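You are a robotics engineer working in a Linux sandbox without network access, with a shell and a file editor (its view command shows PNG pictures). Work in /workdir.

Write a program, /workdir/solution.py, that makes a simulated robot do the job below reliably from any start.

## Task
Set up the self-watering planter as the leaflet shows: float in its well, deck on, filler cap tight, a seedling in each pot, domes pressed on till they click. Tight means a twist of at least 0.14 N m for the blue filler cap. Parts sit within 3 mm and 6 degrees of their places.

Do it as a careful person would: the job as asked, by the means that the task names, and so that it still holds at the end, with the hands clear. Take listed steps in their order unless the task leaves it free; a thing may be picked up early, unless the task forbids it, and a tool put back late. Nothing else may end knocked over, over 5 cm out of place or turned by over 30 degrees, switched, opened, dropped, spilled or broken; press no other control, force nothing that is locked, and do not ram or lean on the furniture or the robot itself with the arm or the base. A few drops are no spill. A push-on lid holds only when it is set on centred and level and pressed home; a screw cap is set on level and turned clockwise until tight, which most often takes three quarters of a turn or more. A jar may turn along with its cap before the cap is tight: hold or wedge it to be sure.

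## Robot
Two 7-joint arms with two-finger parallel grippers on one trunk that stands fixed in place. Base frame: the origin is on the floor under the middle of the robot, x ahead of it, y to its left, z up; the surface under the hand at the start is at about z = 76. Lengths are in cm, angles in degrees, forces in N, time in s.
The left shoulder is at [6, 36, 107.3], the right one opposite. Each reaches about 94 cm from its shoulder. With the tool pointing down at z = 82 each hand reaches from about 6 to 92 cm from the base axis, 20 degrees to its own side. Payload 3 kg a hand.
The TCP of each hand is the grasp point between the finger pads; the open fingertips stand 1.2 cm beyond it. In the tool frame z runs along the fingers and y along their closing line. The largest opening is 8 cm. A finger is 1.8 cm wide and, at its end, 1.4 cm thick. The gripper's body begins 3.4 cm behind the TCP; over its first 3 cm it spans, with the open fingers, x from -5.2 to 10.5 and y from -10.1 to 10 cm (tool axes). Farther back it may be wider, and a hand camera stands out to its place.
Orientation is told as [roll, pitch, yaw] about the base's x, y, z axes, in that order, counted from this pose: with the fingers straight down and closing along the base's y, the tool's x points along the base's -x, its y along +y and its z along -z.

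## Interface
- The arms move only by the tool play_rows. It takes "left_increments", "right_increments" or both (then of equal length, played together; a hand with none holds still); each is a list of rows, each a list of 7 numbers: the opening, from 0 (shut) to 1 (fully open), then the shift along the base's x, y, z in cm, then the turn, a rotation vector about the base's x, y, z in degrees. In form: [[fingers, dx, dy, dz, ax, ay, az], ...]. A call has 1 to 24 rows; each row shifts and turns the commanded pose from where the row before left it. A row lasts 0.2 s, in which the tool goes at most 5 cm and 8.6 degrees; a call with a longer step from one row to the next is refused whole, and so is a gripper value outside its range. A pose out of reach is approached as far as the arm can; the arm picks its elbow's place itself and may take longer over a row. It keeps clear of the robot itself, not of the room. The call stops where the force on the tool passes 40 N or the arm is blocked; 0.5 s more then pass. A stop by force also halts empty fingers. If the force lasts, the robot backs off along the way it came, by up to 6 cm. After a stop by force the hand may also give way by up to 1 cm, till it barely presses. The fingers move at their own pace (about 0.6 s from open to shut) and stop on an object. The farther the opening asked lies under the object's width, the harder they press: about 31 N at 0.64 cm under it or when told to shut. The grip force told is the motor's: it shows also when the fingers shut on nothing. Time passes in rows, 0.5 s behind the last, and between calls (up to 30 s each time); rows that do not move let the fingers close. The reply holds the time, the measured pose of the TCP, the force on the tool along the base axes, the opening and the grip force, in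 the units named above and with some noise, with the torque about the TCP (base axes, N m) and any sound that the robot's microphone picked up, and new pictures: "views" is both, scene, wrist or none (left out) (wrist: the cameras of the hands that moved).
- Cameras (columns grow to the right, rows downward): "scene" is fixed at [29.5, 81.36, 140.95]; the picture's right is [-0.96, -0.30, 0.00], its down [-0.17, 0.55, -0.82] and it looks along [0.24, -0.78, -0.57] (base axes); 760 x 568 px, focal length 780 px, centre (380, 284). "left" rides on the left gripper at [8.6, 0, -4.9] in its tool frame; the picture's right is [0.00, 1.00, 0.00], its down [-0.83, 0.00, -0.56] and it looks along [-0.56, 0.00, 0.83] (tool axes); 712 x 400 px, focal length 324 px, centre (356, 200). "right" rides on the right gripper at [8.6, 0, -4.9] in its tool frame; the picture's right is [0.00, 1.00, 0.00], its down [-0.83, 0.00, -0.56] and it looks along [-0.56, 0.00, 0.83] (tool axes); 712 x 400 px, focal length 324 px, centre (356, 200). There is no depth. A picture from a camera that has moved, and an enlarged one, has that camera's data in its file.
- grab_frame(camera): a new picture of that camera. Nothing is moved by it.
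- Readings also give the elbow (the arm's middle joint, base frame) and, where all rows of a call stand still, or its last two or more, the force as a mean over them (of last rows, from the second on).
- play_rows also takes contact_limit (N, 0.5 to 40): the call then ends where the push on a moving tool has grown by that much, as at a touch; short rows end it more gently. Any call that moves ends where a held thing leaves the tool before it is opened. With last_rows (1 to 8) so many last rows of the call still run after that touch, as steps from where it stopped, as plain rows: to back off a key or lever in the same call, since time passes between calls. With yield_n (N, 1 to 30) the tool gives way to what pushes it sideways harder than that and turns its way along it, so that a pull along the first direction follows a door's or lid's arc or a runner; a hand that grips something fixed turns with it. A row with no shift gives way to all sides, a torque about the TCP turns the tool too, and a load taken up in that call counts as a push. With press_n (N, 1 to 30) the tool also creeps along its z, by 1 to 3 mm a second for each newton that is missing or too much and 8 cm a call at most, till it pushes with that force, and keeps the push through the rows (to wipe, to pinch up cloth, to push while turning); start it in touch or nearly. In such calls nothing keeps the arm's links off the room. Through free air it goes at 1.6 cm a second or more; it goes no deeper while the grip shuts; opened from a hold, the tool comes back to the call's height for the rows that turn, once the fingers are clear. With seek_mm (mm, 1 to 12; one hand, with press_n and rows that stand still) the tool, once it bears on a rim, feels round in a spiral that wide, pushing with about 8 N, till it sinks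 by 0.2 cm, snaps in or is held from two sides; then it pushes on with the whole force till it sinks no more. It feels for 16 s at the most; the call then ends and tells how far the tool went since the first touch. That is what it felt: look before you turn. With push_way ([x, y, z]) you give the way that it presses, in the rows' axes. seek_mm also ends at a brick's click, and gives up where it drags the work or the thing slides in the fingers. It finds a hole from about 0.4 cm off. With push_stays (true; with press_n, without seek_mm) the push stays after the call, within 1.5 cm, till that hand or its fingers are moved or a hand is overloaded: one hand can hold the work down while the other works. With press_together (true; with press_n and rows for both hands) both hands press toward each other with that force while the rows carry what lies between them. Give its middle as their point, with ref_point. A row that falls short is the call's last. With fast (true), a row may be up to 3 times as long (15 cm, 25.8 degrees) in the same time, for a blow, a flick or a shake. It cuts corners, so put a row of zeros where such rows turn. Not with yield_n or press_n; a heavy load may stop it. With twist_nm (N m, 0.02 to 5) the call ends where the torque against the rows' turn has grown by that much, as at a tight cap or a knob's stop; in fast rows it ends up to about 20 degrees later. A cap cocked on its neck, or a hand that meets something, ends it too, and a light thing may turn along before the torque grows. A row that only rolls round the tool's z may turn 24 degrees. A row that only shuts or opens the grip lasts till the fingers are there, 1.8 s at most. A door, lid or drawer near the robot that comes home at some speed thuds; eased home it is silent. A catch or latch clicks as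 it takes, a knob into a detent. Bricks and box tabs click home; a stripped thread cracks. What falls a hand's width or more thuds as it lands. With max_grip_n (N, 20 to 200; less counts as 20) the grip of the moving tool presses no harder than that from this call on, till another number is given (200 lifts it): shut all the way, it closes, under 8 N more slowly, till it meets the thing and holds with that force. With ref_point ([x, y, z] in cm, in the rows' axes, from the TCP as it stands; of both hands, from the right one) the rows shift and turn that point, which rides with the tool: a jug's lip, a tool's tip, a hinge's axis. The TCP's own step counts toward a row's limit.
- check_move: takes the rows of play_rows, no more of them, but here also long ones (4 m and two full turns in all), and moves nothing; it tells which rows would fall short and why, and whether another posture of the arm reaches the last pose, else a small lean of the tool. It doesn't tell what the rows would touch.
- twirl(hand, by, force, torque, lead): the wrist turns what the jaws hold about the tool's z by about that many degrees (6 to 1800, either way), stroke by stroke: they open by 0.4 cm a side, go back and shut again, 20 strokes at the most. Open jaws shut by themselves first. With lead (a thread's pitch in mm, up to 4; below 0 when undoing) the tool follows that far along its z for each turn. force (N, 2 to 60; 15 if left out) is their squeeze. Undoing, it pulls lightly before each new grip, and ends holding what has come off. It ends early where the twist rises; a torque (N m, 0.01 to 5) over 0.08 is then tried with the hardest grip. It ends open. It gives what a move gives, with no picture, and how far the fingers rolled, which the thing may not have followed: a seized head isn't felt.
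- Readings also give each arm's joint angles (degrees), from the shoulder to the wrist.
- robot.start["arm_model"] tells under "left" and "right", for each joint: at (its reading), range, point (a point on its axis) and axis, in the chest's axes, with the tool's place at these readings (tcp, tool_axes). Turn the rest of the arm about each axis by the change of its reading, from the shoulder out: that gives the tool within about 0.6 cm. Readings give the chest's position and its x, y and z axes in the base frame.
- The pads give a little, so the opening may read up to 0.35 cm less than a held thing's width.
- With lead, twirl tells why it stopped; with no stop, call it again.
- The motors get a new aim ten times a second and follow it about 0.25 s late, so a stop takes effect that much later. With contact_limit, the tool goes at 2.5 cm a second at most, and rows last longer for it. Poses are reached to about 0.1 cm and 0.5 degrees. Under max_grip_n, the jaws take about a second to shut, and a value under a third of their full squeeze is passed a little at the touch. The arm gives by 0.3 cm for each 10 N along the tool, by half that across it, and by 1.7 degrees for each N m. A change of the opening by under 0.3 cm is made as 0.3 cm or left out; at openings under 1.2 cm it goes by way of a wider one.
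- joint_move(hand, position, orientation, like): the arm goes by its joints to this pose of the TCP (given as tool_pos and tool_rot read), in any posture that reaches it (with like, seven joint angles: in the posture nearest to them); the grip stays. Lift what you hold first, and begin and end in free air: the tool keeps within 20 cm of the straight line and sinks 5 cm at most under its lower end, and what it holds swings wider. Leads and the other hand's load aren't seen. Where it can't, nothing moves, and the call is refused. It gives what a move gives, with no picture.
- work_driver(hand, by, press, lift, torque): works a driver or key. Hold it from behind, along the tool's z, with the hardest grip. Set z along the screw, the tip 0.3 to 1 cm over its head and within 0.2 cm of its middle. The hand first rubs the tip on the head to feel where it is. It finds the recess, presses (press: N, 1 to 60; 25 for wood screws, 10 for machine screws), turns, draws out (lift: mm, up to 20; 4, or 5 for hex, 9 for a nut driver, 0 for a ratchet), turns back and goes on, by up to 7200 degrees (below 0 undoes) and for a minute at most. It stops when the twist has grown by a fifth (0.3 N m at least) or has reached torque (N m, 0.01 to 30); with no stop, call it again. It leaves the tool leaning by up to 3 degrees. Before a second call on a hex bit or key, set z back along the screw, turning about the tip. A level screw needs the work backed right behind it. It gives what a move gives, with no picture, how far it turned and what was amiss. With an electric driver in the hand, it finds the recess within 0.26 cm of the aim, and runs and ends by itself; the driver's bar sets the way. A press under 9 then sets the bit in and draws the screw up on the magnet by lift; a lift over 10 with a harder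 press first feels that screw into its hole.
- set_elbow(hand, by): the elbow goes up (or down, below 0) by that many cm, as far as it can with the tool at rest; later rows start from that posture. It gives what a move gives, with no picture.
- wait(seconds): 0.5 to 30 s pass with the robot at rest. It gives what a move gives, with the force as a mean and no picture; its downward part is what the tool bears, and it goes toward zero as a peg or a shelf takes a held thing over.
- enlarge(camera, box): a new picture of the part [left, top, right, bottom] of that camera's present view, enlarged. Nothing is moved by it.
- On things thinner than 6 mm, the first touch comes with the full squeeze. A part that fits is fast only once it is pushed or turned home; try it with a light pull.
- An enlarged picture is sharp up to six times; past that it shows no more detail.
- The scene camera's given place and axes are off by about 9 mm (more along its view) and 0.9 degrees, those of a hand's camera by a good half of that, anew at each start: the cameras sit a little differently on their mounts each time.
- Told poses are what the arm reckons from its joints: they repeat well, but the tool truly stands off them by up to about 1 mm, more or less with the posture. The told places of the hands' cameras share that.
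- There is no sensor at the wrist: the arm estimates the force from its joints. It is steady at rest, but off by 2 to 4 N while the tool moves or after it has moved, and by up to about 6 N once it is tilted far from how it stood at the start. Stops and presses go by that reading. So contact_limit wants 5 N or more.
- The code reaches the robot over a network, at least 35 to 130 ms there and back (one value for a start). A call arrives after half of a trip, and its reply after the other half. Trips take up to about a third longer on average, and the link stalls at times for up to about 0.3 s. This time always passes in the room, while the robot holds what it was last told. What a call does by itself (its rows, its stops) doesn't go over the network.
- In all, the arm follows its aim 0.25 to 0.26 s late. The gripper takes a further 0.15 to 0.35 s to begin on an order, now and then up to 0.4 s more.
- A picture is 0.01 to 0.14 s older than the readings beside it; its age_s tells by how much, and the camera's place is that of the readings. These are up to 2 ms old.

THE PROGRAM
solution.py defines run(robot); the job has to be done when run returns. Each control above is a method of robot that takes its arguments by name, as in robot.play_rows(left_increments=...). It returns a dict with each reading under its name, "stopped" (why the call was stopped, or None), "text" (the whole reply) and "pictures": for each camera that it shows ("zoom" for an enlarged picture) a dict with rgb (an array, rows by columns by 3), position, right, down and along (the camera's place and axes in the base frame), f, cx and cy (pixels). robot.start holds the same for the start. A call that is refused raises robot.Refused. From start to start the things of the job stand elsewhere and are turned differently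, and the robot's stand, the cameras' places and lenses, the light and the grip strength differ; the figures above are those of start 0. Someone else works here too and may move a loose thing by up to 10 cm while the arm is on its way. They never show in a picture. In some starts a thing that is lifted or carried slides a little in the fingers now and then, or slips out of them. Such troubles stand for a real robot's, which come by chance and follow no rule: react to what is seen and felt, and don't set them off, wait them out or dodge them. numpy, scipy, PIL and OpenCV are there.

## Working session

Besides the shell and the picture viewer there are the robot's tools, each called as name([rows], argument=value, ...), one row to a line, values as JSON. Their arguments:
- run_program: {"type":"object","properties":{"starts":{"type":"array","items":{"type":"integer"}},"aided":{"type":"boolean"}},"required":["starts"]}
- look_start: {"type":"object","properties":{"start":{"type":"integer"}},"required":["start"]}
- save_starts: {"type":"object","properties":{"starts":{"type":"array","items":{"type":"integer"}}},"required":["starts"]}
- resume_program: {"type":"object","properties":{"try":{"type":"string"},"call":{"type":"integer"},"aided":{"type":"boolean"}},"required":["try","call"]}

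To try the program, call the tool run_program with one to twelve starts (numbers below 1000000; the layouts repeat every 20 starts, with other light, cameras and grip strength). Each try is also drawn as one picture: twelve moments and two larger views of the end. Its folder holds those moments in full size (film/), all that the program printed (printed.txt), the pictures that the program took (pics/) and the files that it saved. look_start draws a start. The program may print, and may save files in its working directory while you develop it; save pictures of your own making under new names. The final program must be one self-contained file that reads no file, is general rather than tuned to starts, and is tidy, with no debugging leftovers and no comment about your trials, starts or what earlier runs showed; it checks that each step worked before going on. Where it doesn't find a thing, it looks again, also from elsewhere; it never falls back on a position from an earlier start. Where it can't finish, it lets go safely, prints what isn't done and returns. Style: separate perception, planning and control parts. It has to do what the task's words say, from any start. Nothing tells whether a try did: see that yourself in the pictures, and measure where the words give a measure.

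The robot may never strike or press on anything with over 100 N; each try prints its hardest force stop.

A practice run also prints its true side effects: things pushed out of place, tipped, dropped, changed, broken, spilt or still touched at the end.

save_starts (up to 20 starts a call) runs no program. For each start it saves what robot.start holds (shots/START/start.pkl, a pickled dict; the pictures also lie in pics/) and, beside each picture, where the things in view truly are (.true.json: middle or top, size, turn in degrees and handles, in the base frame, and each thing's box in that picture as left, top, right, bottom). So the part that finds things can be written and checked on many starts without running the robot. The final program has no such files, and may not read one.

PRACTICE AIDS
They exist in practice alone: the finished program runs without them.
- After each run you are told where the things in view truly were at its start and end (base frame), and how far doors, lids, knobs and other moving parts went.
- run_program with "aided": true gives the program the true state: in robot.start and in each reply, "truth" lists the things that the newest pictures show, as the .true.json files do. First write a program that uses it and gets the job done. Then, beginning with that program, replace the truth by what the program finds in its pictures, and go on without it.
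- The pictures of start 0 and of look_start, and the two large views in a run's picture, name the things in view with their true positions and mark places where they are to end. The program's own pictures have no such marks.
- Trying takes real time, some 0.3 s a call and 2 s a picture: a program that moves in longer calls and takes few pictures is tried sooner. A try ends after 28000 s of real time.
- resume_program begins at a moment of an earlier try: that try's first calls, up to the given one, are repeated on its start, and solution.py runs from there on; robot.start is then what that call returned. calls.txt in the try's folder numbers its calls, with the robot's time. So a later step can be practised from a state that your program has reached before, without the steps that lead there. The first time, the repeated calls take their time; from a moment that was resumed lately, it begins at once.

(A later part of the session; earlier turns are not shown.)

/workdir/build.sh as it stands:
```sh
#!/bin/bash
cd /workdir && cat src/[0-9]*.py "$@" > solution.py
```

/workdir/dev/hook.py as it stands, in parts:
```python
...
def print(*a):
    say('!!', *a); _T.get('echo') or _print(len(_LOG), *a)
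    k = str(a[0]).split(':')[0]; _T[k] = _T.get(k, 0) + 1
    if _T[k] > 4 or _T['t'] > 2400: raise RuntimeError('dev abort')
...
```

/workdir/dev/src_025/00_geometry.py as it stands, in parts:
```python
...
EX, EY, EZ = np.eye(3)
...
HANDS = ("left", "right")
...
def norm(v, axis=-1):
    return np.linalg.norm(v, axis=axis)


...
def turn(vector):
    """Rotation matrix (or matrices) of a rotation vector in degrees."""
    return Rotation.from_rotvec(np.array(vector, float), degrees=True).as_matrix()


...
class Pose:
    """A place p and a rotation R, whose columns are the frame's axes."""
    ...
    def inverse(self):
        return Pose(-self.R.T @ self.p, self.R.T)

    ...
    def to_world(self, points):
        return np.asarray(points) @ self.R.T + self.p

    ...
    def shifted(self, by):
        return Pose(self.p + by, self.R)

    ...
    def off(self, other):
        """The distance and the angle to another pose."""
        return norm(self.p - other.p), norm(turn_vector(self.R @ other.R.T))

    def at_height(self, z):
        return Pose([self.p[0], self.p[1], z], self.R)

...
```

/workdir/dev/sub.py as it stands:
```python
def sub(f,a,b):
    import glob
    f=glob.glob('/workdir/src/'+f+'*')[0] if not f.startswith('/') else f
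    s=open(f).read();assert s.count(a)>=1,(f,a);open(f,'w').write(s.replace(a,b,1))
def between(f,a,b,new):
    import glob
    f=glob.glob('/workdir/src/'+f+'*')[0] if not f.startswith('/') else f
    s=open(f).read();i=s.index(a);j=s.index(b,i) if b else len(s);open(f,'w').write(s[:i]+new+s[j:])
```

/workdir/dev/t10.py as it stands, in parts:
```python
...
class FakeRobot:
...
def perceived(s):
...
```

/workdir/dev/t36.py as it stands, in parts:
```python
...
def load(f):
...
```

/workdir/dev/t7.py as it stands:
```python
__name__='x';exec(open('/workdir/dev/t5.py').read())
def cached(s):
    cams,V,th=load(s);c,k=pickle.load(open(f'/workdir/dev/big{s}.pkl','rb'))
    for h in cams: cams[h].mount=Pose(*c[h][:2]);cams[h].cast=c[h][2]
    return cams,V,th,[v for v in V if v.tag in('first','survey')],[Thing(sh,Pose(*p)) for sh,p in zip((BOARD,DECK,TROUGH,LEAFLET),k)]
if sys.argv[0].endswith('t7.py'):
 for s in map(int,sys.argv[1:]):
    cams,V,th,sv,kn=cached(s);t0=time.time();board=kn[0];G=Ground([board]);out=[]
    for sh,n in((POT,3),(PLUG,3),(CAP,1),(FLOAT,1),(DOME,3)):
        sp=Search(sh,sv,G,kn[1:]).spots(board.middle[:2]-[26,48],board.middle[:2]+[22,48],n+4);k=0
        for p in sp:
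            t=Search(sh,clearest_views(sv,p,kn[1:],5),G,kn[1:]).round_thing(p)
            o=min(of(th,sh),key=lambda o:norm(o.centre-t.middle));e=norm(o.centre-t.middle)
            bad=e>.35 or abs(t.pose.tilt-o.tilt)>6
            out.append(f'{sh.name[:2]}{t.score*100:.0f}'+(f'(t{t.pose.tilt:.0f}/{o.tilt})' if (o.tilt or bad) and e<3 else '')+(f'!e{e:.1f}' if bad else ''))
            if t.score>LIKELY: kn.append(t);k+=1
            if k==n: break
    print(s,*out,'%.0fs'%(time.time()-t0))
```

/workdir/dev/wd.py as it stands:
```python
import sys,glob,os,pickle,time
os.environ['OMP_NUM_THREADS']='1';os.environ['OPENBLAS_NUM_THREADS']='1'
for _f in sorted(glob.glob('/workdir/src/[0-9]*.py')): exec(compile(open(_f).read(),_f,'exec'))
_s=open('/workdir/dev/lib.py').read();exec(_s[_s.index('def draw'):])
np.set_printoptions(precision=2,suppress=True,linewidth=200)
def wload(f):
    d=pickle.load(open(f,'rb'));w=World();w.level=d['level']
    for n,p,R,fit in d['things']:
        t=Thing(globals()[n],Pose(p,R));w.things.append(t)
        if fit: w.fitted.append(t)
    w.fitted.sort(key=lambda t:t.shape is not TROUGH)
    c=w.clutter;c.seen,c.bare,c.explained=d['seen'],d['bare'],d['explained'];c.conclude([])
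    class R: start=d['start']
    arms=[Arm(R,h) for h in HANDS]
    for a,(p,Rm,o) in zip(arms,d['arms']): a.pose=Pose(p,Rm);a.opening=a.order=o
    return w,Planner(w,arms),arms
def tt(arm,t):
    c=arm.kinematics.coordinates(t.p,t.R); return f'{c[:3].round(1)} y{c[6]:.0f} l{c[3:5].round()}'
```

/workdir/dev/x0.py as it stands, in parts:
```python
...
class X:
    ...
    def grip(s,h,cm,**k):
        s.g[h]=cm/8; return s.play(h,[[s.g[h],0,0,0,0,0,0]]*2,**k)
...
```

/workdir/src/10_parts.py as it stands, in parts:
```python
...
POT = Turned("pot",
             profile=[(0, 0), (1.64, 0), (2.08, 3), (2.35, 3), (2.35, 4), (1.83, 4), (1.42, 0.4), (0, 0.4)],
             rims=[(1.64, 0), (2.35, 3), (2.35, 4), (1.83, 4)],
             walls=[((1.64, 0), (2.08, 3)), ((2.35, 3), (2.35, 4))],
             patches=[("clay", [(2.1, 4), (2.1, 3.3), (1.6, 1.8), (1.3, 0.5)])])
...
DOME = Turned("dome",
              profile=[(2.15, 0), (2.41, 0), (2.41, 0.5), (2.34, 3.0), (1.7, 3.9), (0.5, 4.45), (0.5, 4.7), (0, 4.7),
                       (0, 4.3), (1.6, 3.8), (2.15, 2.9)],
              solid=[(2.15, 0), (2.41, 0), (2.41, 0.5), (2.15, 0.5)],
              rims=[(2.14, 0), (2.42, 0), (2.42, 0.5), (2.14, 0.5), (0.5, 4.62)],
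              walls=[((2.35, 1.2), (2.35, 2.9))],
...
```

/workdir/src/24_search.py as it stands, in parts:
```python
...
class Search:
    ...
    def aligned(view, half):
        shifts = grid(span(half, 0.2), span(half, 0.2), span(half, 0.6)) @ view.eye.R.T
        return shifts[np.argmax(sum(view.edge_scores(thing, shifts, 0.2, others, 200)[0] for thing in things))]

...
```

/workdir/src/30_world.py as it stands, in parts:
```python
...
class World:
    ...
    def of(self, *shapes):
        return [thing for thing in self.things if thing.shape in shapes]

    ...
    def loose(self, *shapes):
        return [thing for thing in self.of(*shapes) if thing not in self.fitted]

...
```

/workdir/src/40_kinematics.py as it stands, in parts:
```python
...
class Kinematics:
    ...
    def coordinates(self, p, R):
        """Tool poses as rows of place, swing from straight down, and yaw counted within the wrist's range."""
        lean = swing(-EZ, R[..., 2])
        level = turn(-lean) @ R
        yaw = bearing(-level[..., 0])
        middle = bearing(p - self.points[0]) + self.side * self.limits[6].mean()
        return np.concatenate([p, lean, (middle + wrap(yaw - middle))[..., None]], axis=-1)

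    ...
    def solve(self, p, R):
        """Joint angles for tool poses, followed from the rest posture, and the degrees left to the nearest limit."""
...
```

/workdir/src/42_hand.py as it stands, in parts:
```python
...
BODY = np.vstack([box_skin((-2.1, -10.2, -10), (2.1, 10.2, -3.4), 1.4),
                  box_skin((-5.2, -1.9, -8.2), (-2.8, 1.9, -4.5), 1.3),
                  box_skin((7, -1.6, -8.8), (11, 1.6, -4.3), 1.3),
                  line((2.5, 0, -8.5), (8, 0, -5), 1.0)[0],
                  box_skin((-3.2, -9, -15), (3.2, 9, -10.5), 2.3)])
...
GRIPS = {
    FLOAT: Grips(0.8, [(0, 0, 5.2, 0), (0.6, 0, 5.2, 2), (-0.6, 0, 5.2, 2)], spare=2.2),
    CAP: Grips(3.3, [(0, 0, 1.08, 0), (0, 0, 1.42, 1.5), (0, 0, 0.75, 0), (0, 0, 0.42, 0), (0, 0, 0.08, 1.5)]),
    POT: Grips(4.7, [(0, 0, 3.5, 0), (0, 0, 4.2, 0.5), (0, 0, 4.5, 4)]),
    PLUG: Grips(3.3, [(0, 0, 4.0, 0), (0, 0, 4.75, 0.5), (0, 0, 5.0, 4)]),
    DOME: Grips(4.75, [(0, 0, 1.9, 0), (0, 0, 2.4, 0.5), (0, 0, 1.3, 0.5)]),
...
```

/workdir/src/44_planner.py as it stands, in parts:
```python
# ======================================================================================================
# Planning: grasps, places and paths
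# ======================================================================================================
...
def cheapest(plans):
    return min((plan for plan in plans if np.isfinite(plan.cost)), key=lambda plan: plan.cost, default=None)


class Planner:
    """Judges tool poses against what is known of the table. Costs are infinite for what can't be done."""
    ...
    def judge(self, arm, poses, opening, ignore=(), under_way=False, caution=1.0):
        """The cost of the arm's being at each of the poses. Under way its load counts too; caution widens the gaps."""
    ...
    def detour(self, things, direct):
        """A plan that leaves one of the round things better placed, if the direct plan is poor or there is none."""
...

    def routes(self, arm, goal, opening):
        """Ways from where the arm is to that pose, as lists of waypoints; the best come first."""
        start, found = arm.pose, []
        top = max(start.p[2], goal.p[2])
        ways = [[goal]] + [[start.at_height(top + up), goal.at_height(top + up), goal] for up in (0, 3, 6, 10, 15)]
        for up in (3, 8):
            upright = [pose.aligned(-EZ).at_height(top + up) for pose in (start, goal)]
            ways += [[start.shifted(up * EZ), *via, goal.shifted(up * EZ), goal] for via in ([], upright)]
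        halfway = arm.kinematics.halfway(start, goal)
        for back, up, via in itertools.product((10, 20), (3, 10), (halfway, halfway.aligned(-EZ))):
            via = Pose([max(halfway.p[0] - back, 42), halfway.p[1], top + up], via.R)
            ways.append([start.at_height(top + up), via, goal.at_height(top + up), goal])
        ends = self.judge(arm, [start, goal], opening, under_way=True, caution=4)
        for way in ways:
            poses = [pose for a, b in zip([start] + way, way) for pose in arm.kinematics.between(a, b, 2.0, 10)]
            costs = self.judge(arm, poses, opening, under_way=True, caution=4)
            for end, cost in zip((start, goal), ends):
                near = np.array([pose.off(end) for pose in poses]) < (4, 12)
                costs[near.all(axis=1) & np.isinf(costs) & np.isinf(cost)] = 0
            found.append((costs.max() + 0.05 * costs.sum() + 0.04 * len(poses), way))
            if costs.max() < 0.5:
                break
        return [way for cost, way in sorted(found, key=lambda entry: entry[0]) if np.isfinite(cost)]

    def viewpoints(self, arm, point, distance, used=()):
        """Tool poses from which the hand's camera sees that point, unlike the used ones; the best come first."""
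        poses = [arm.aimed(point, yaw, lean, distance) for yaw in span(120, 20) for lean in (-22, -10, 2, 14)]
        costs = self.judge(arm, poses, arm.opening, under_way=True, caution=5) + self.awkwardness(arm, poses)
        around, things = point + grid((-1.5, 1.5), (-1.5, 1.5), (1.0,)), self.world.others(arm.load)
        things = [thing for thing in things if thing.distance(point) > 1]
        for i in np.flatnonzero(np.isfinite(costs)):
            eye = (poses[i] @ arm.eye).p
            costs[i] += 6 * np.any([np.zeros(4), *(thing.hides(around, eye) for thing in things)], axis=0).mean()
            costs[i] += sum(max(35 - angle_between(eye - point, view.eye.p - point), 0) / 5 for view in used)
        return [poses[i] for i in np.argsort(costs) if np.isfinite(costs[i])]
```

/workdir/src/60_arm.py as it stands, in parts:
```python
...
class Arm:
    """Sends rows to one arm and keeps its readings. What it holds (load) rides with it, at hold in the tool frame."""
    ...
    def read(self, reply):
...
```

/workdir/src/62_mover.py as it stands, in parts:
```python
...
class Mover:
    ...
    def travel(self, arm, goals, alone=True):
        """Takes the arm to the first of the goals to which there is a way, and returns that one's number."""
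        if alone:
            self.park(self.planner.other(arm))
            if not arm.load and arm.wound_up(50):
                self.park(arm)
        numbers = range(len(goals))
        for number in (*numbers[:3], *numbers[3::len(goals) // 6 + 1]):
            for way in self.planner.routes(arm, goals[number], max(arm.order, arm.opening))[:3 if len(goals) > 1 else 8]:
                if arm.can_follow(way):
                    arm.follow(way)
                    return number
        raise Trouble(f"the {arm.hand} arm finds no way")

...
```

View /workdir/v/a.png

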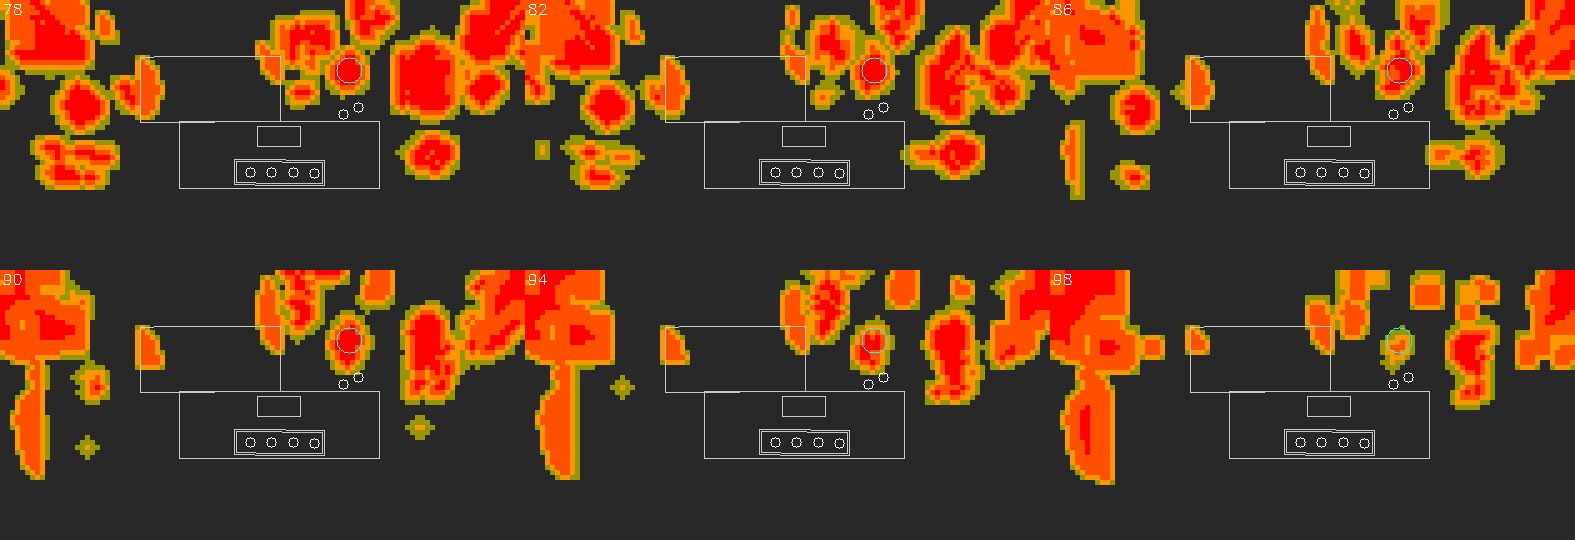

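```bash
cd /workdir && cat > dev/t54.py <<'E'
exec(open('/workdir/dev/wd.py').read())
w,P,arms=wload('/workdir/dev/wd_026_start51_470.pkl')
c=w.clutter
start,log=pickle.load(open('/workdir/runs/026_start51/log.pkl','rb'))
arm=arms[1]
n,k,r=log[471]
pose=arm.pose
for row in k['right_increments']:
    pose=Pose(pose.p+row[1:4],turn(np.array(row[4:]))@pose.R)
goal=pose
arm.load=min(w.of(DOME),key=lambda t:norm(t.middle-arm.pose.p));arm.hold=arm.pose.inverse()@arm.load.pose;arm.grips=GRIPS[DOME]
old=P.judge
def j(arm,poses,*a,**k):
    r=old(arm,poses,*a,**k); print(r.round(0), '%.1f'%(r.max()+0.05*r.sum()+0.04*len(r)));return r
P.judge=j
for way in P.routes(arm,goal,4.41)[:4]: print([tt(arm,p) for p in way])
print(log[470][0],log[470][2]['text'][:200])
E
python dev/t54.py; grep -n "^ *[0-9]* 4[5-7][0-9] " runs/026_start51/trace.txt | cut -c1-220
```

```text
[inf  0.] inf
[inf inf 16. 11.  9.  9.  4.  2.  2.  2.  2.  0.  0.  0.  0.  0.  0.  0.] inf
[12. 10.  9. 14. 16. 22. 24. 27. 25. 21. 24. 16. 18. 14. 13.  4.  3.  2.  0.  0.  0.  0.  0.  0.  0.] 41.6
[12.  6.  9. 13. 22. 24. 29. 35. 29. 24. 25. 25. 18. 22. 16. 14.  4.  3.  2.  0.  0.  0.  0.  0.  0.  0.  0.] 52.8
[12. 11.  9. 13. 16. 22. 29. 32. 37. 40. 33. 33. 27. 27. 25. 28. 21. 17.  7.  6.  3.  0.  0.  0.  0.  0.  0.  0.  0.  0.] 63.5
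[12.  6.  9. 13. 16. 24. 28. 35. 37. 41. 44. 46. 41. 39. 31. 32. 32. 31. 24. 21. 11.  7.  3.  0.  0.  0.  0.  0.  0.  0.  0.  0.  0.  0.] 76.9
[11.  6.  9. 13. 22. 24. 29. 36. 39. 42. 45. 49. 52. 55. 49. 46. 37. 37. 37. 36. 26. 24. 11.  7.  3.  0.  0.  0.  0.  0.  0.  0.  0.  0.  0.  0.  0.  0.  0.] 93.7
[inf 10. 11. 12. 17. 15. 16. 13.  8.  6.  7.  3.  3.  1.  0.  0.  0.  0.  0.  0.  0.  0.] inf
[inf 10. 12. 19. 24. 27. 32. 34. 38. 37. 35. 27. 26. 19. 11.  8.  2.  0.  0.  0.  0.  0.  0.  0.  0.  0.  0.  0.  0.  0.  0.] inf
[11.  6.  9. 13. 20. 28. 27. 23. 17. 18. 20. 13.  9.  3.  3.  1.  0.  0.  0.  0.  0.  0.  0.  0.  0.  0.] 39.7
[11.  6.  9. 13. 25. 30. 25. 32. 39. 43. 47. 42. 40. 35. 34. 26. 16. 15.  6.  0.  0.  0.  0.  0.  0.  0.  0.  0.  0.  0.  0.  0.  0.  0.  0.] 73.4
[12.  6.  9. 13. 22. 24. 29. 35. 30. 22. 27. 26. 21. 13.  4.  1.  1.  0.  0.  0.  0.  0.  0.  0.  0.  0.  0.  0.  0.] 51.0
[12.  6.  9. 13. 22. 24. 29. 35. 31. 23. 22. 21. 14.  5.  1.  0.  0.  0.  0.  0.  0.  0.  0.  0.  0.  0.  0.  0.  0.] 49.5
[12.  6.  9. 13. 16. 24. 28. 35. 37. 41. 44. 46. 42. 34. 37. 35. 28. 17.  7.  4.  1.  0.  0.  0.  0.  0.  0.  0.  0.  0.  0.  0.  0.  0.  0.  0.] 73.7
[12.  6.  9. 13. 16. 24. 28. 35. 37. 41. 44. 46. 41. 34. 32. 29. 20. 10.  4.  1.  0.  0.  0.  0.  0.  0.  0.  0.  0.  0.  0.  0.  0.  0.  0.  0.] 71.9
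[12.  6.  9. 13. 22. 24. 29. 35. 28. 27. 27. 21. 15.  8.  3.  1.  0.  0.  0.  0.  0.  0.  0.  0.  0.  0.  0.  0.  0.  0.  0.  0.  0.  0.  0.  0.] 50.5
[12.  6.  9. 13. 22. 24. 29. 35. 28. 28. 28. 21. 13.  7.  2.  0.  0.  0.  0.  0.  0.  0.  0.  0.  0.  0.  0.  0.  0.  0.  0.  0.  0.  0.  0.  0.] 50.4
[12.  6.  9. 13. 16. 24. 28. 35. 37. 41. 44. 46. 41. 40. 37. 34. 28. 19.  7.  1.  0.  0.  0.  0.  0.  0.  0.  0.  0.  0.  0.  0.  0.  0.  0.  0.  0.  0.  0.  0.  0.  0.  0.] 74.1
[12.  6.  9. 13. 16. 24. 28. 35. 37. 41. 44. 46. 41. 40. 37. 29. 18. 11.  5.  0.  0.  0.  0.  0.  0.  0.  0.  0.  0.  0.  0.  0.  0.  0.  0.  0.  0.  0.  0.  0.  0.  0.  0.] 72.7
['[61.5 -2.8 94.6] y-45 l[14. 14.]']
['[ 81.  -28.7  85.1] y-105 l[19. -5.]', '[61.5 -2.8 97.6] y-45 l[14. 14.]', '[61.5 -2.8 94.6] y-45 l[14. 14.]']
['[ 81.  -28.7  90.1] y-105 l[19. -5.]', '[ 61.5  -2.8 102.6] y-45 l[14. 14.]', '[61.5 -2.8 94.6] y-45 l[14. 14.]']
['[ 81.  -28.7  94.6] y-105 l[19. -5.]', '[61.5 -2.8 94.6] y-45 l[14. 14.]', '[61.5 -2.8 94.6] y-45 l[14. 14.]']
check_move every row is in reach
71:  454 259   lowered left 0.06 off [ 0.07 -0.04  0.06] F [ 0.3 -1.7  1.1] op 4.45 dq 1
72:  458 262   planter ['0.85']  err[ 0.02 -0.06 -0.01] tilt 0.1/0 yaw0.4
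73:  458 262   seen_in pot True [(0.82, 0.84, [-0.0, 0.0, -0.0], 0.0), (0.82, 0.84, [-0.01, -0.0, -0.0], 0.1)]
74:  458 262 == put pot 3 in
75:  458 262 take left pot w4.7 cost 4.9 [73.7 21.2 81.5] y-0 l[0. 0.] -> [61.4 -9.2 79.9] tilt 0>0
76:  462 266   refit pot 1 s0.79 m0.79 n2 [73.8  21.16 79.08] t0  err[-0.   -0.04 -0.02] tilt 0.0/0
77:  467 269   refit pot 1 s0.79 m0.81 n1 [73.8  21.16 79.11] t0  err[-0.   -0.04  0.01] tilt 0.0/0
78:  467 269   refit pot 2 s0.83 m0.85 n1 [73.79 21.16 79.12] t0  err[-0.01 -0.04  0.02] tilt 0.0/0
147:  754 452    play_rows {'contact_limit': 6.0} stopped in row 10 (right hand): the force on the tool changed by as much as was asked [61.53, 3.66, 89.94] [1.2, -0.3, 1.5]
148:  757 454    play_rows {'press_n': 15} heard: snap [61.58, 3.69, 89.8] [-1.8, -1.8, 14.6]
149:  760 456 == press dome 2 on
150:  760 456 take right dome w4.75 cost 11.0 [ 80.8 -28.7  78.6] y-105 l[19. -5.] -> [61.5 -2.8 84. ] tilt 0>0
151:  766 460   refit dome 1 s0.78 m0.77 n2 [ 80.94 -28.7   78.32] t0  err[-0.06 -0.1   0.02] tilt 0.0/0
152:  771 463   refit dome 1 s0.73 m0.71 n1 [ 80.95 -28.7   78.32] t0  err[-0.05 -0.1   0.02] tilt 0.0/0
153:  771 463   refit dome 2 s0.80 m0.77 n1 [ 80.95 -28.7   78.33] t0  err[-0.05 -0.1   0.03] tilt 0.0/0
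154:  786 473   held dome m0.79 slid [-0.01 -0.01 -0.02] [0.01 0.   0.  ]  err[ 0.04 -0.07 -0.04] tilt 0.1/0
155:  786 474   planter ['0.69', '0.68']  err[ 0.02 -0.05 -0.01] tilt 0.1/0 yaw0.3
156:  786 474   base pot ['0.75'] [61.46 -2.74 81.89]  err[-0.04 -0.04 -0.01] tilt 0.1/0
157:  797 478   lowered left 0.03 off [0.02 0.01 0.03] F [2.6 1.7 3.5] op 4.52 dq 10
```

```bash
cd /workdir && cp -r src dev/src_026b && cat src/00_geometry.py && cat dev/sub.py && cat dev/t48.py dev/t52.py
```

```text
"""Set up the self-watering planter: float, deck, filler cap, pots, seedlings, domes.

Parts of this file, in order: geometry, part models, perception, planning, control, the job.
Lengths are in cm, angles in degrees, forces in N, all in the robot's base frame unless said otherwise.
"""
import itertools
import re
from contextlib import contextmanager
from functools import partial

import cv2
import numpy as np
from scipy import ndimage
from scipy.linalg import block_diag
from scipy.spatial.transform import Rotation

# ======================================================================================================
# Geometry
# ======================================================================================================

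EX, EY, EZ = np.eye(3)
TOOL_DOWN = np.diag([-1.0, 1.0, -1.0])
HANDS = ("left", "right")
SIDE = {"left": 1, "right": -1}


def norm(v, axis=-1):
    return np.linalg.norm(v, axis=axis)


def unit(v):
    v = np.asarray(v, float)
    return v / np.maximum(norm(v), 1e-9)[..., None]


def wrap(angle):
    return (angle + 180.0) % 360.0 - 180.0


def turn(vector):
    """Rotation matrix (or matrices) of a rotation vector in degrees."""
    return Rotation.from_rotvec(np.array(vector, float), degrees=True).as_matrix()


def turn_vector(matrix):
    return Rotation.from_matrix(matrix).as_rotvec(degrees=True)


def angle_between(a, b):
    return np.degrees(np.arccos(np.clip(np.sum(unit(a) * unit(b), axis=-1), -1, 1)))


def bearing(v):
    """The way that a vector points, seen from above."""
    return np.degrees(np.arctan2(v[..., 1], v[..., 0]))


def swing(a, b):
    """The shortest rotation vector that takes direction a to direction b."""
    axis = np.cross(a, b) + 1e-9 * EX
    return unit(axis) * angle_between(a, b)[..., None]


def tilted(tilt, way):
    """The rotation that tilts z by that much toward that bearing."""
    return turn(way * EZ) @ turn(tilt * EY)


def tool_rotation(yaw, lean=0.0):
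    """Tool pointing down, turned by yaw; a positive lean lowers the camera's side."""
    return turn(yaw * EZ) @ turn(-lean * EY) @ TOOL_DOWN


def grid(*axes):
    return np.stack(np.meshgrid(*axes, indexing="ij"), axis=-1).reshape(-1, len(axes)).astype(float)


def span(half, step):
    """Evenly spaced values around zero."""
    n = int(round(half / step))
    return np.arange(-n, n + 1) * step


def box_distance(points, low, high):
    d = np.maximum(np.asarray(low, np.float32) - points, points - np.asarray(high, np.float32))
    return norm(np.maximum(d, 0)) + np.minimum(d.max(axis=-1), 0)


class Pose:
    """A place p and a rotation R, whose columns are the frame's axes."""

    def __init__(self, p=(0, 0, 0), R=None):
        self.p = np.array(p, float)
        self.R = np.eye(3) if R is None else np.array(R, float)

    def __matmul__(self, other):
        return Pose(self.p + self.R @ other.p, self.R @ other.R)

    def inverse(self):
        return Pose(-self.R.T @ self.p, self.R.T)

    def rigid(self):
        """Rid of rounding errors, which would grow where poses are worked out of one another again and again."""
        return Pose(self.p, turn(turn_vector(self.R)))

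    def to_world(self, points):
        return np.asarray(points) @ self.R.T + self.p

    def to_local(self, points):
        return (np.asarray(points) - self.p) @ self.R

    def shifted(self, by):
        return Pose(self.p + by, self.R)

    def along(self, distance):
        """Shifted along its own z."""
        return self.shifted(distance * self.axis)

    def aligned(self, axis):
        """Turned the shortest way till its z has that direction."""
        return Pose(self.p, turn(swing(self.axis, axis)) @ self.R)

    def off(self, other):
        """The distance and the angle to another pose."""
        return norm(self.p - other.p), norm(turn_vector(self.R @ other.R.T))

    def at_height(self, z):
        return Pose([self.p[0], self.p[1], z], self.R)

    @property
    def axis(self):
        return self.R[:, 2]

    @property
    def tilt(self):
        return float(angle_between(self.axis, EZ))

    @property
    def yaw(self):
        return bearing(self.R[:, 0])


class Trouble(Exception):
    """A step went wrong in a way that a new look and a new try may mend."""


class Lost(Trouble):
    """A thing isn't where it was thought to be."""

    def __init__(self, thing, message):
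        super().__init__(message)
        self.thing = thing


def sub(f,a,b):
    import glob
    f=glob.glob('/workdir/src/'+f+'*')[0] if not f.startswith('/') else f
    s=open(f).read();assert s.count(a)>=1,(f,a);open(f,'w').write(s.replace(a,b,1))
def between(f,a,b,new):
    import glob
    f=glob.glob('/workdir/src/'+f+'*')[0] if not f.startswith('/') else f
    s=open(f).read();i=s.index(a);j=s.index(b,i) if b else len(s);open(f,'w').write(s[:i]+new+s[j:])
"offline job plans with routes; clearance to the soda head"
import sys
A=sys.argv[1:];sys.argv=['x']
exec(open('/workdir/dev/t10.py').read())
_s=open('/workdir/dev/wd.py').read();exec(_s[_s.index('def wload'):])
HEAD=Shape('head',(20.3,-12,110.5),(36,-4,119))
def clearance(arm,poses,head):
    p,R=np.array([q.p for q in poses]),np.array([q.R for q in poses])
    q,_=arm.kinematics.solve(p,R)
    return min((head.distance(arm.kinematics.balls(q))-BALL_RADII).min(),head.distance(BODY@R.transpose(0,2,1)+p[:,None]).min())
def go(P,arm,goal,op,head):
    ws=P.routes(arm,goal,op)
    if not ws: arm.pose=goal;return -99
    c=clearance(arm,arm.path(ws[0],2,8),head);arm.pose=goal;return c
for s in A:
    if s.isdigit(): W=perceived(int(s));r=FakeRobot(int(s));arms=[Arm(r,h) for h in HANDS];P=Planner(W,arms)
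    else: W,P,arms=wload(s)
    t0=time.time();out=[];tr=W.one(TROUGH)
    head=Thing(HEAD,Pose([*(W.one(DECK).middle-[5.8,0,0])[:2],0]))
    for a in arms: a.pose=a.home
    if not W.stands_firm(tr): tr.pose=P.firm_places(tr)[0]
    W.fitted=[tr];W.level=tr.pose.p[2]
    for sh,n in((FLOAT,1),(DECK,1),(CAP,1),(POT,3),(PLUG,3),(DOME,3)):
      for i in range(n):
        seat=W.seats(sh)[i];goal=seat.pose
        p=P.best_transfer(W.loose(sh),lambda t:[goal]);d=sh.round and P.detour(W.loose(sh),p);p=d or p
        if not p: out.append(sh.name[:2]+' NONE');t=W.loose(sh)[0]
        else:
            t,a=p.thing,p.arm
            for b in arms:
                if b is not a: b.pose=b.home
            tool=t.pose@p.grip
            c=min(go(P,a,tool.along(-APPROACH),p.grips.opening,head),clearance(a,[tool],head))
            a.pose=tool.shifted(3.5*EZ);a.load,a.hold=t,p.grip.inverse()
            c=min(c,go(P,a,(p.goal@p.grip).shifted((5+seat.entry)*EZ),p.grips.width,head));a.load=None
            if c<6 or p.cost>6: out.append(sh.name[:2]+(f'({t.pose.tilt:.0f})' if t.pose.tilt>5 else '')+('*' if d else '')+' '+desc([p])+f' H{c:.1f}')
            if t.shape is not sh: t=W.loose(sh)[0]
        if sh is DECK: W.things.append(Thing(STAND,t.pose))
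        t.pose=goal;W.fitted.append(t)
    print(s[-22:],*out,'%.0fs'%(time.time()-t0),sep=' | ',flush=True)
exec(open('/workdir/dev/wd.py').read())
for f,sh,n in(('026_start51_528',DOME,2),('026_start51_555',DOME,2),('026_start56_569',DOME,2),('026_start57_261',POT,2)):
    w,P,arms=wload(f'/workdir/dev/wd_{f}.pkl');seat=w.seats(sh)[n];t0=time.time()
    d=P.best_transfer(w.loose(sh),lambda t:[seat.pose]);p=P.detour(w.loose(sh),d) or d;a=p.arm
    tool=p.thing.pose@p.grip
    print(f,a.hand,'%.1f'%p.cost,tt(a,tool),'->',p.goal.p,round(p.goal.tilt),'%.1fs'%(time.time()-t0))
    print('  home routes',[len(P.routes(b,b.home,5)) for b in arms],'in',len(P.routes(a,tool.along(-9),6)))
    if f.endswith('555'):
        for way in P.routes(arms[0],arms[0].home,5): print([tt(arms[0],t) for t in way])
```

```bash
cd /workdir && cat > src/46_router.py <<'E'
# ======================================================================================================
# Planning: ways through the air
# ======================================================================================================

class Route:
    """Waypoints (way), the poses on each leg between them, and what being at each of those costs."""

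    BLOCKED = 100.0

    def __init__(self, way, legs, costs):
        self.way, self.clear, self.costs = way, np.isfinite(costs).all(), costs.clip(max=self.BLOCKED)
        self.stations = [(number, pose) for number, leg in enumerate(legs) for pose in leg]
        self.cost = self.costs.max() + 0.05 * self.costs.sum() + 0.04 * len(costs) + 0.1 * len(way)


class Router:
    """Finds ways from where an arm is to a goal: plain ones first, and where they are tight, bent ones."""

    EASY, TIGHT, BENDS = 0.5, 3.0, 80
    SPREAD = np.array([4, 4, 4, 8, 8, 0, 15])  # of a bend, in the kinematics' coordinates

    def __init__(self, planner, arm, goal):
        self.kinematics, self.start, self.goal = arm.kinematics, arm.pose, goal
        self.judge = partial(planner.judge, arm, opening=max(arm.order, arm.opening), under_way=True, caution=4)
        self.cramped_ends = [end for end in (self.start, goal) if np.isinf(self.judge([end])[0])]
        self.random = np.random.default_rng(0)

    def plain_ways(self):
        start, goal = self.start, self.goal
        top, halfway = max(start.p[2], goal.p[2]), self.kinematics.halfway(start, goal)
        yield [goal]
        for up in (0, 3, 6, 10, 15):
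            yield [start.at_height(top + up), goal.at_height(top + up), goal]
        for up in (3, 8):
            for via in ([], [pose.aligned(-EZ).at_height(top + up) for pose in (start, goal)]):
                yield [start.shifted(up * EZ), *via, goal.shifted(up * EZ), goal]
        for back, up, via in itertools.product((10, 20), (3, 10), (halfway, halfway.aligned(-EZ))):
            via = Pose([max(halfway.p[0] - back, 42), halfway.p[1], top + up], via.R)
            yield [start.at_height(top + up), via, goal.at_height(top + up), goal]

    def weighed(self, way):
        """Next to an end that is cramped itself, a lack of room is dear but no bar."""
        legs = [self.kinematics.between(a, b, 2.0, 10) for a, b in zip([self.start] + way, way)]
        poses = sum(legs, [])
        costs = self.judge(poses)
        for end in self.cramped_ends:
            costs[np.all(np.less([pose.off(end) for pose in poses], (4, 12)), axis=1) & np.isinf(costs)] = 20
        return Route(way, legs, costs)

    def bent(self, route):
        """The way with a new waypoint beside one of its dearer poses, perhaps instead of the waypoints next to it."""
        number, pose = route.stations[np.argmax(route.costs * self.random.random(len(route.costs)))]
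        bend = self.SPREAD * self.random.normal(size=7) * self.random.uniform(0.3, 1.5)
        via = Pose(*self.kinematics.poses(self.kinematics.coordinates(pose.p, pose.R) + bend))
        before, after = self.random.integers(2, size=2)
        return route.way[:max(number - before, 0)] + [via] + route.way[number + after:-1] + [self.goal]

    def ways(self):
        """The clear ways that were found, as lists of waypoints; the best come first."""
        routes = []
        for way in self.plain_ways():
            routes.append(self.weighed(way))
            if routes[-1].costs.max() < self.EASY:
                break
        best = cheapest(routes)
        for _ in range(self.BENDS):
            if best.costs.max() > self.TIGHT:
                best = cheapest([best, self.weighed(self.bent(best))])
        return [route.way for route in sorted({best, *routes}, key=lambda route: route.cost) if route.clear]


E
python - <<'E'
exec(open('/workdir/dev/sub.py').read())
between('44','    def routes(self','    def viewpoints','')
sub('62','self.planner.routes(arm, goals[number], max(arm.order, arm.opening))[:3','Router(self.planner, arm, goals[number]).ways()[:3')
sub('44','# Planning: grasps, places and paths','# Planning: grasps and places')
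s=open('/workdir/dev/wd.py').read()
s+='''
def _routes(P,arm,goal,op):
    arm.order=arm.opening=op; return Router(P,arm,goal).ways()
Planner.routes=_routes
'''
open('/workdir/dev/wd.py','w').write(s)
s=open('/workdir/dev/t54.py').read()
s=s[:s.index('old=P.judge')]+'''
for seed in range(6):
    t0=time.time();r=Router(P,arm,goal);r.random=np.random.default_rng(seed);way=r.ways()[0];R=r.weighed(way)
    gaps=[]
    for _,pose in R.stations:
        pts=pose.to_world(BODY);gap=norm(pts[:,:2]-[92,-26])-4
        gaps.append(np.where(pts[:,2]<95.5,gap,np.hypot(gap.clip(0),pts[:,2]-95.5)).min())
    print('%.1fs cost %.1f gap %.1f'%(time.time()-t0,R.cost,min(gaps)),R.costs.round(),[tt(arm,p) for p in way])
'''
open('/workdir/dev/t54.py','w').write(s)
E
python dev/t54.py
```

```text
1.7s cost 6.2 gap 1.7 [4. 1. 1. 0. 0. 0. 0. 1. 1. 1. 0. 0. 0. 0. 0. 0. 0. 0. 0. 0. 0. 0. 0. 0. 0. 0. 0. 0. 0.] ['[ 74.4 -37.4  97.8] y-105 l[ -0. -31.]', '[61.5 -2.8 94.6] y-45 l[14. 14.]']
1.6s cost 4.8 gap 1.8 [2. 2. 1. 2. 1. 1. 0. 1. 1. 0. 0. 1. 1. 0. 0. 0. 0. 0. 0. 0. 0. 0. 0. 0. 0. 0. 0.] ['[ 80.4 -32.7  81.9] y-96 l[12. -9.]', '[ 77.7 -33.3  80.8] y-109 l[ 8. -9.]', '[ 78.  -30.6  81.5] y-113 l[ 9. -6.]', '[ 74.9 -33.5  85.7] y-92 l[10. -9.]', '[61.5 -2.8 94.6] y-45 l[14. 14.]']
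1.8s cost 5.8 gap 2.6 [4. 1. 0. 0. 1. 0. 0. 1. 1. 0. 0. 0. 0. 0. 0. 0. 0. 0. 0. 0. 0. 0.] ['[ 79.8 -30.   81.5] y-106 l[ 17. -10.]', '[ 78.3 -32.1  81.6] y-109 l[ 13. -23.]', '[ 74.4 -26.5  85.5] y-109 l[ 17. -14.]', '[61.5 -2.8 94.6] y-45 l[14. 14.]']
1.9s cost 6.5 gap 2.5 [4. 1. 2. 3. 1. 0. 0. 0. 0. 0. 0. 0. 0. 0. 1. 1. 1. 0. 0. 1. 0. 0. 0. 0. 0.] ['[ 79.4 -34.2  86.4] y-110 l[ 12. -29.]', '[ 70.6 -25.4  83.4] y-77 l[ 26. -17.]', '[61.5 -2.8 94.6] y-45 l[14. 14.]']
1.7s cost 5.8 gap 1.8 [4. 1. 1. 1. 0. 0. 0. 0. 1. 0. 0. 0. 0. 0. 0. 0. 0. 0. 0. 0. 0. 0. 0. 0.] ['[ 79.6 -29.8  82.4] y-105 l[15. -3.]', '[ 78.  -31.2  85.8] y-105 l[ 7. -5.]', '[ 74.4 -31.2  85.7] y-99 l[ 15. -18.]', '[61.5 -2.8 94.6] y-45 l[14. 14.]']
1.6s cost 6.7 gap 1.2 [4. 2. 2. 3. 3. 2. 1. 1. 0. 0. 0. 0. 0. 0. 0. 0. 0. 0. 0. 0. 0. 0. 0. 0. 0. 0. 0.] ['[ 78.4 -33.2  90.6] y-87 l[ 24. -14.]', '[ 66.2 -29.   85.5] y-51 l[ 9. 12.]', '[61.5 -2.8 94.6] y-45 l[14. 14.]']
```

```bash
cd /workdir && python - <<'E'
s=open('/workdir/dev/t48.py').read()
s=s.replace("""    ws=P.routes(arm,goal,op)
    if not ws: arm.pose=goal;return -99
""","""    arm.order=arm.opening=op;r=Router(P,arm,goal);ws=r.ways()
    if not ws: arm.pose=goal;return -99
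    R=r.weighed(ws[0]);plain=cheapest([r.weighed(w) for w in r.plain_ways()]) if R.costs.max()>0.5 else R
    if plain.costs.max()>3: print('   route',arm.hand,arm.load and arm.load.name,'plain %.1f/%.1f best %.1f/%.1f n%d'%(plain.costs.max(),plain.cost,R.costs.max(),R.cost,len(R.way)),'ends',r.judge([r.start,r.goal]))
""")
open('/workdir/dev/t48.py','w').write(s)
E
(python dev/t48.py 2 4 10 11 > v/o1.txt 2>&1 &  python dev/t48.py 12 16 17 > v/o2.txt 2>&1; wait); cut -c1-420 v/o1.txt v/o2.txt
```

```text
   route right None plain 3.6/6.9 best 0.7/2.6 n4 ends [0.   0.03]
   route right dome plain 8.6/9.8 best 3.5/4.6 n2 ends [11.95  0.  ]
2 | de r8[y-0 l0>y-0 l0] H10.1 | po(79)* l8[y88 l29>y-45 l34] H24.0 | po(79)* r10[y180 l49>y3 l30] H39.5 | do r23[y210 l30>y165 l30] H11.6 | 29s
   route left None plain 4.4/6.2 best 4.4/6.2 n1 ends [0.   4.45]
   route right filler cap plain 6.1/9.6 best 2.4/5.5 n5 ends [0.12 0.34]
   route left pot plain 20.0/22.9 best 20.0/22.9 n1 ends [ 0. inf]
   route right seedling plain 100.0/125.3 best 20.0/26.5 n2 ends [ 0. inf]
   route right None plain 20.0/25.1 best 20.0/24.7 n2 ends [inf  0.]
4 | fl r7[y75 l10>y120 l10] H12.2 | de l12[y0 l0>y-180 l0] H10.1 | fi(35) r11[y1 l15>y150 l50] H6.2 | po(79)* l8[y106 l39>y-48 l24] H22.1 | po(79)* l9[y-94 l19>y-131 l76] H41.3 | se(83)* r13[y-1 l23>y138 l72] H38.7 | do r8[y150 l20>y195 l20] H12.4 | do r9[y195 l20>y240 l20] H11.1 | 34s
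10 | do r8[y0 l20>y45 l20] H10.8 | 21s
   route right filler cap plain 3.4/4.4 best 2.4/3.5 n2 ends [7.67 1.4 ]
11 | de r7[y0 l0>y0 l0] H10.1 | fi r18[y-45 l20>y-60 l20] H8.2 | se(83)* r12[y2 l23>y-60 l60] H23.7 | 24s
   route right None plain 20.9/26.8 best 3.1/5.2 n3 ends [0.   3.11]
   route right float plain 3.0/4.2 best 3.0/4.1 n2 ends [3.54 0.  ]
   route right None plain 3.7/5.6 best 0.5/2.1 n2 ends [0.   0.54]
   route right dome plain 9.4/11.7 best 3.0/5.0 n5 ends [9.08 0.  ]
12 | fl r6[y-30 l10>y15 l10] H11.9 | de l8[y-0 l0>y-2 l0] H10.2 | po(79)* l11[y-106 l24>y-196 l76] H-99.0 | se l2[y-0 l0>y0 l0] H-99.0 | do r7[y15 l20>y60 l20] H14.1 | do r14[y150 l40>y105 l40] H13.5 | 29s
   route right None plain 8.9/11.7 best 2.0/3.8 n2 ends [0.   0.21]
16 | de l6[y0 l0>y-2 l0] H10.1 | po(79)* l8[y-78 l19>y-186 l76] H-99.0 | po(80)* l11[y-97 l29>y-205 l75] H-99.0 | se l2[y-0 l0>y-0 l0] H-99.0 | se(81)* r11[y181 l51>y-3 l30] H37.7 | do(150)* r9[y-9 l22>y145 l139] H-99.0 | 32s
   route right None plain 7.4/12.1 best 4.6/7.5 n4 ends [0.   4.61]
   route right float plain 5.0/6.8 best 4.9/6.3 n3 ends [11.94  0.54]
   route right dome plain 3.3/4.7 best 2.7/4.1 n2 ends [1.98 0.  ]
17 | fl r25[y60 l30>y150 l30] H3.9 | de r7[y-0 l0>y-0 l0] H10.1 | po(79)* l13[y-16 l17>y-207 l85] H-99.0 | se l2[y-0 l0>y-0 l0] H-99.0 | 35s
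```

```bash
cd /workdir && cat dev/t10.py | head -40; cat > dev/t55.py <<'E'
import sys
A=sys.argv[1:];sys.argv=['x']
exec(open('/workdir/dev/t10.py').read())
_s=open('/workdir/dev/wd.py').read();exec(_s[_s.index('def wload'):])
s=int(A[0])
W=perceived(s);r=FakeRobot(s);arms=[Arm(r,h) for h in HANDS];P=Planner(W,arms)
for a in arms: a.pose=a.home
for t in W.loose(POT):
    if t.pose.tilt>45:
        p=P.detour([t],None);a=p.arm;tool=t.pose@p.grip
        a.pose=tool.shifted(3.5*EZ);a.load,a.hold,a.grips=t,p.grip.inverse(),p.grips;a.order=a.opening=4.5
        print(a.hand,p.cost,tt(a,tool),tt(a,p.goal@p.grip),p.goal.tilt)
        for up in (0,5.2,8):
            g=(p.goal@p.grip).shifted(up*EZ);R=Router(P,a,g)
            print(up,R.judge([g]),a.kinematics.solve(g.p[None],g.R[None]),len(R.ways()))
            if up: print(cheapest([R.weighed(w) for w in R.plain_ways()]).costs.round())
        a.load=None
E
python dev/t55.py 12
```

```text
"planner offline on perceived layouts"
__name__='x';exec(open('/workdir/dev/t7.py').read().split("if sys.argv")[0])
class FakeRobot:
    def __init__(s,st): s.start=pickle.load(open(f'/workdir/shots/{st}/start.pkl','rb'))
def perceived(s):
    if os.path.exists(f'/workdir/dev/w{s}.pkl'):
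        th,seen,bare=pickle.load(open(f'/workdir/dev/w{s}.pkl','rb'));W=World();W.things=[Thing(globals()[n],Pose(p,R)) for n,p,R in th]
        W.clutter.seen,W.clutter.bare=seen,bare;W.clutter.conclude(W.things);return W
    cams,V,th,sv,kn=cached(s);f=f'/workdir/dev/small{s}.pkl';shs=(POT,PLUG,CAP,FLOAT,DOME)
    if not os.path.exists(f):
        G=Ground(kn[:1]);out=[]
        for t in th:
            if t.shape.round:
                z=[v for v in V if v.aim is not None and v.tag not in('cal','survey','first') and norm(np.array(v.aim)-t.centre)<.3]
                r=Search(t.shape,z,G,kn[1:]).round_thing(t.centre);out.append((shs.index(t.shape),r.pose.p,r.pose.R))
        pickle.dump(out,open(f,'wb'))
    W=World();W.things=kn+[Thing(shs[i],Pose(p,R)) for i,p,R in pickle.load(open(f,'rb'))]
    for v in sv: W.clutter.add(v,W.things)
    W.clutter.conclude(W.things);return W
def desc(pl):
    if not pl: return 'NONE'
    p=min(pl,key=lambda p:p.cost);c=[p.arm.kinematics.coordinates(t.p,t.R) for t in(p.thing.pose@p.grip,p.goal@p.grip)]
    return f"{p.arm.hand[0]}{p.cost:.0f}[y{c[0][6]:.0f} l{norm(c[0][3:6]):.0f}>y{c[1][6]:.0f} l{norm(c[1][3:6]):.0f}]"
if sys.argv[0].endswith('t10.py'):
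 for s in map(int,sys.argv[1:]):
    W=perceived(s);r=FakeRobot(s);arms=[Arm(r,h) for h in HANDS];P=Planner(W,arms);t0=time.time();out=[]
    tr=W.one(TROUGH)
    if not W.stands_firm(tr):
        g=P.firm_places(tr)[:1];out.append('TR %.1f %.0f '%g[0].off(tr.pose)+desc([p for a in arms for p in P.transfers(a,tr,g)]));tr.pose=g[0]
    W.fitted=[tr];W.level=tr.pose.p[2]
    for sh,n in((FLOAT,1),(DECK,1),(CAP,1),(POT,3),(PLUG,3),(DOME,3)):
      for i in range(n):
        seat=W.seats(sh)[i];goal=seat.pose
        pl=[p for t in W.loose(sh) for a in arms for p in P.transfers(a,t,[goal])]
        if pl: p=min(pl,key=lambda p:p.cost);t=p.thing;d=desc(pl)
        else: t=W.loose(sh)[0];d='NONE'
        if sh.round and (not pl or t.pose.tilt>45):
            d+=' up:'+desc([p for a in arms for p in P.transfers(a,t,P.rests(t))])
            if 'up:NONE' in d: d+=' lie:'+desc([p for a in arms for p in P.transfers(a,t,P.rests(t,True))])
        out.append(sh.name[:2]+(f'({t.pose.tilt:.0f})' if t.pose.tilt>5 else '')+' '+d);t.pose=goal;W.fitted.append(t)
left 11.760581653352268 [74.4 41.1 78.6] y-106 l[-22.  -9.] [51.1 37.5 80.6] y119 l[-64. -41.] 15.999999999999947
0 [inf] (array([[ -7.11,  31.31, -16.95, 140.4 ,  99.49,  82.51,   7.05]]), array([25.51])) 1
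5.2 [inf] (array([[ -3.85,  21.81, -20.53, 144.5 ,  97.19,  80.82,  12.28]]), array([27.81])) 1
[  0.   0.   0.   0.   0.   0.   0.   0.   0.   0.   0.   0.   0.   0.   0.   0.   0.   0.   0.   0.   0.   0.   0.   0.   0.   0.   0.   0.   0.   0.   0.   0.   0.
   0. 100.  20.  20.  20.  20.]
8 [inf] (array([[ -2.25,  16.56, -22.3 , 146.29,  95.62,  79.43,  15.47]]), array([27.71])) 1
[  0.   0.   0.   0.   0.   0.   0.   0.   0.   0.   0.   0.   0.   0.   0.   0.   0.   0.   0.   0.   0.   0.   0.   0.   0.   0.   0.   0.   0.   0.   0.   0.   0.
   0.   0. 100.  20.  20.  20.  20.]
```

```bash
cd /workdir && ./build.sh dev/hook.py && python -c "import solution"
```

```text
(no output)
```

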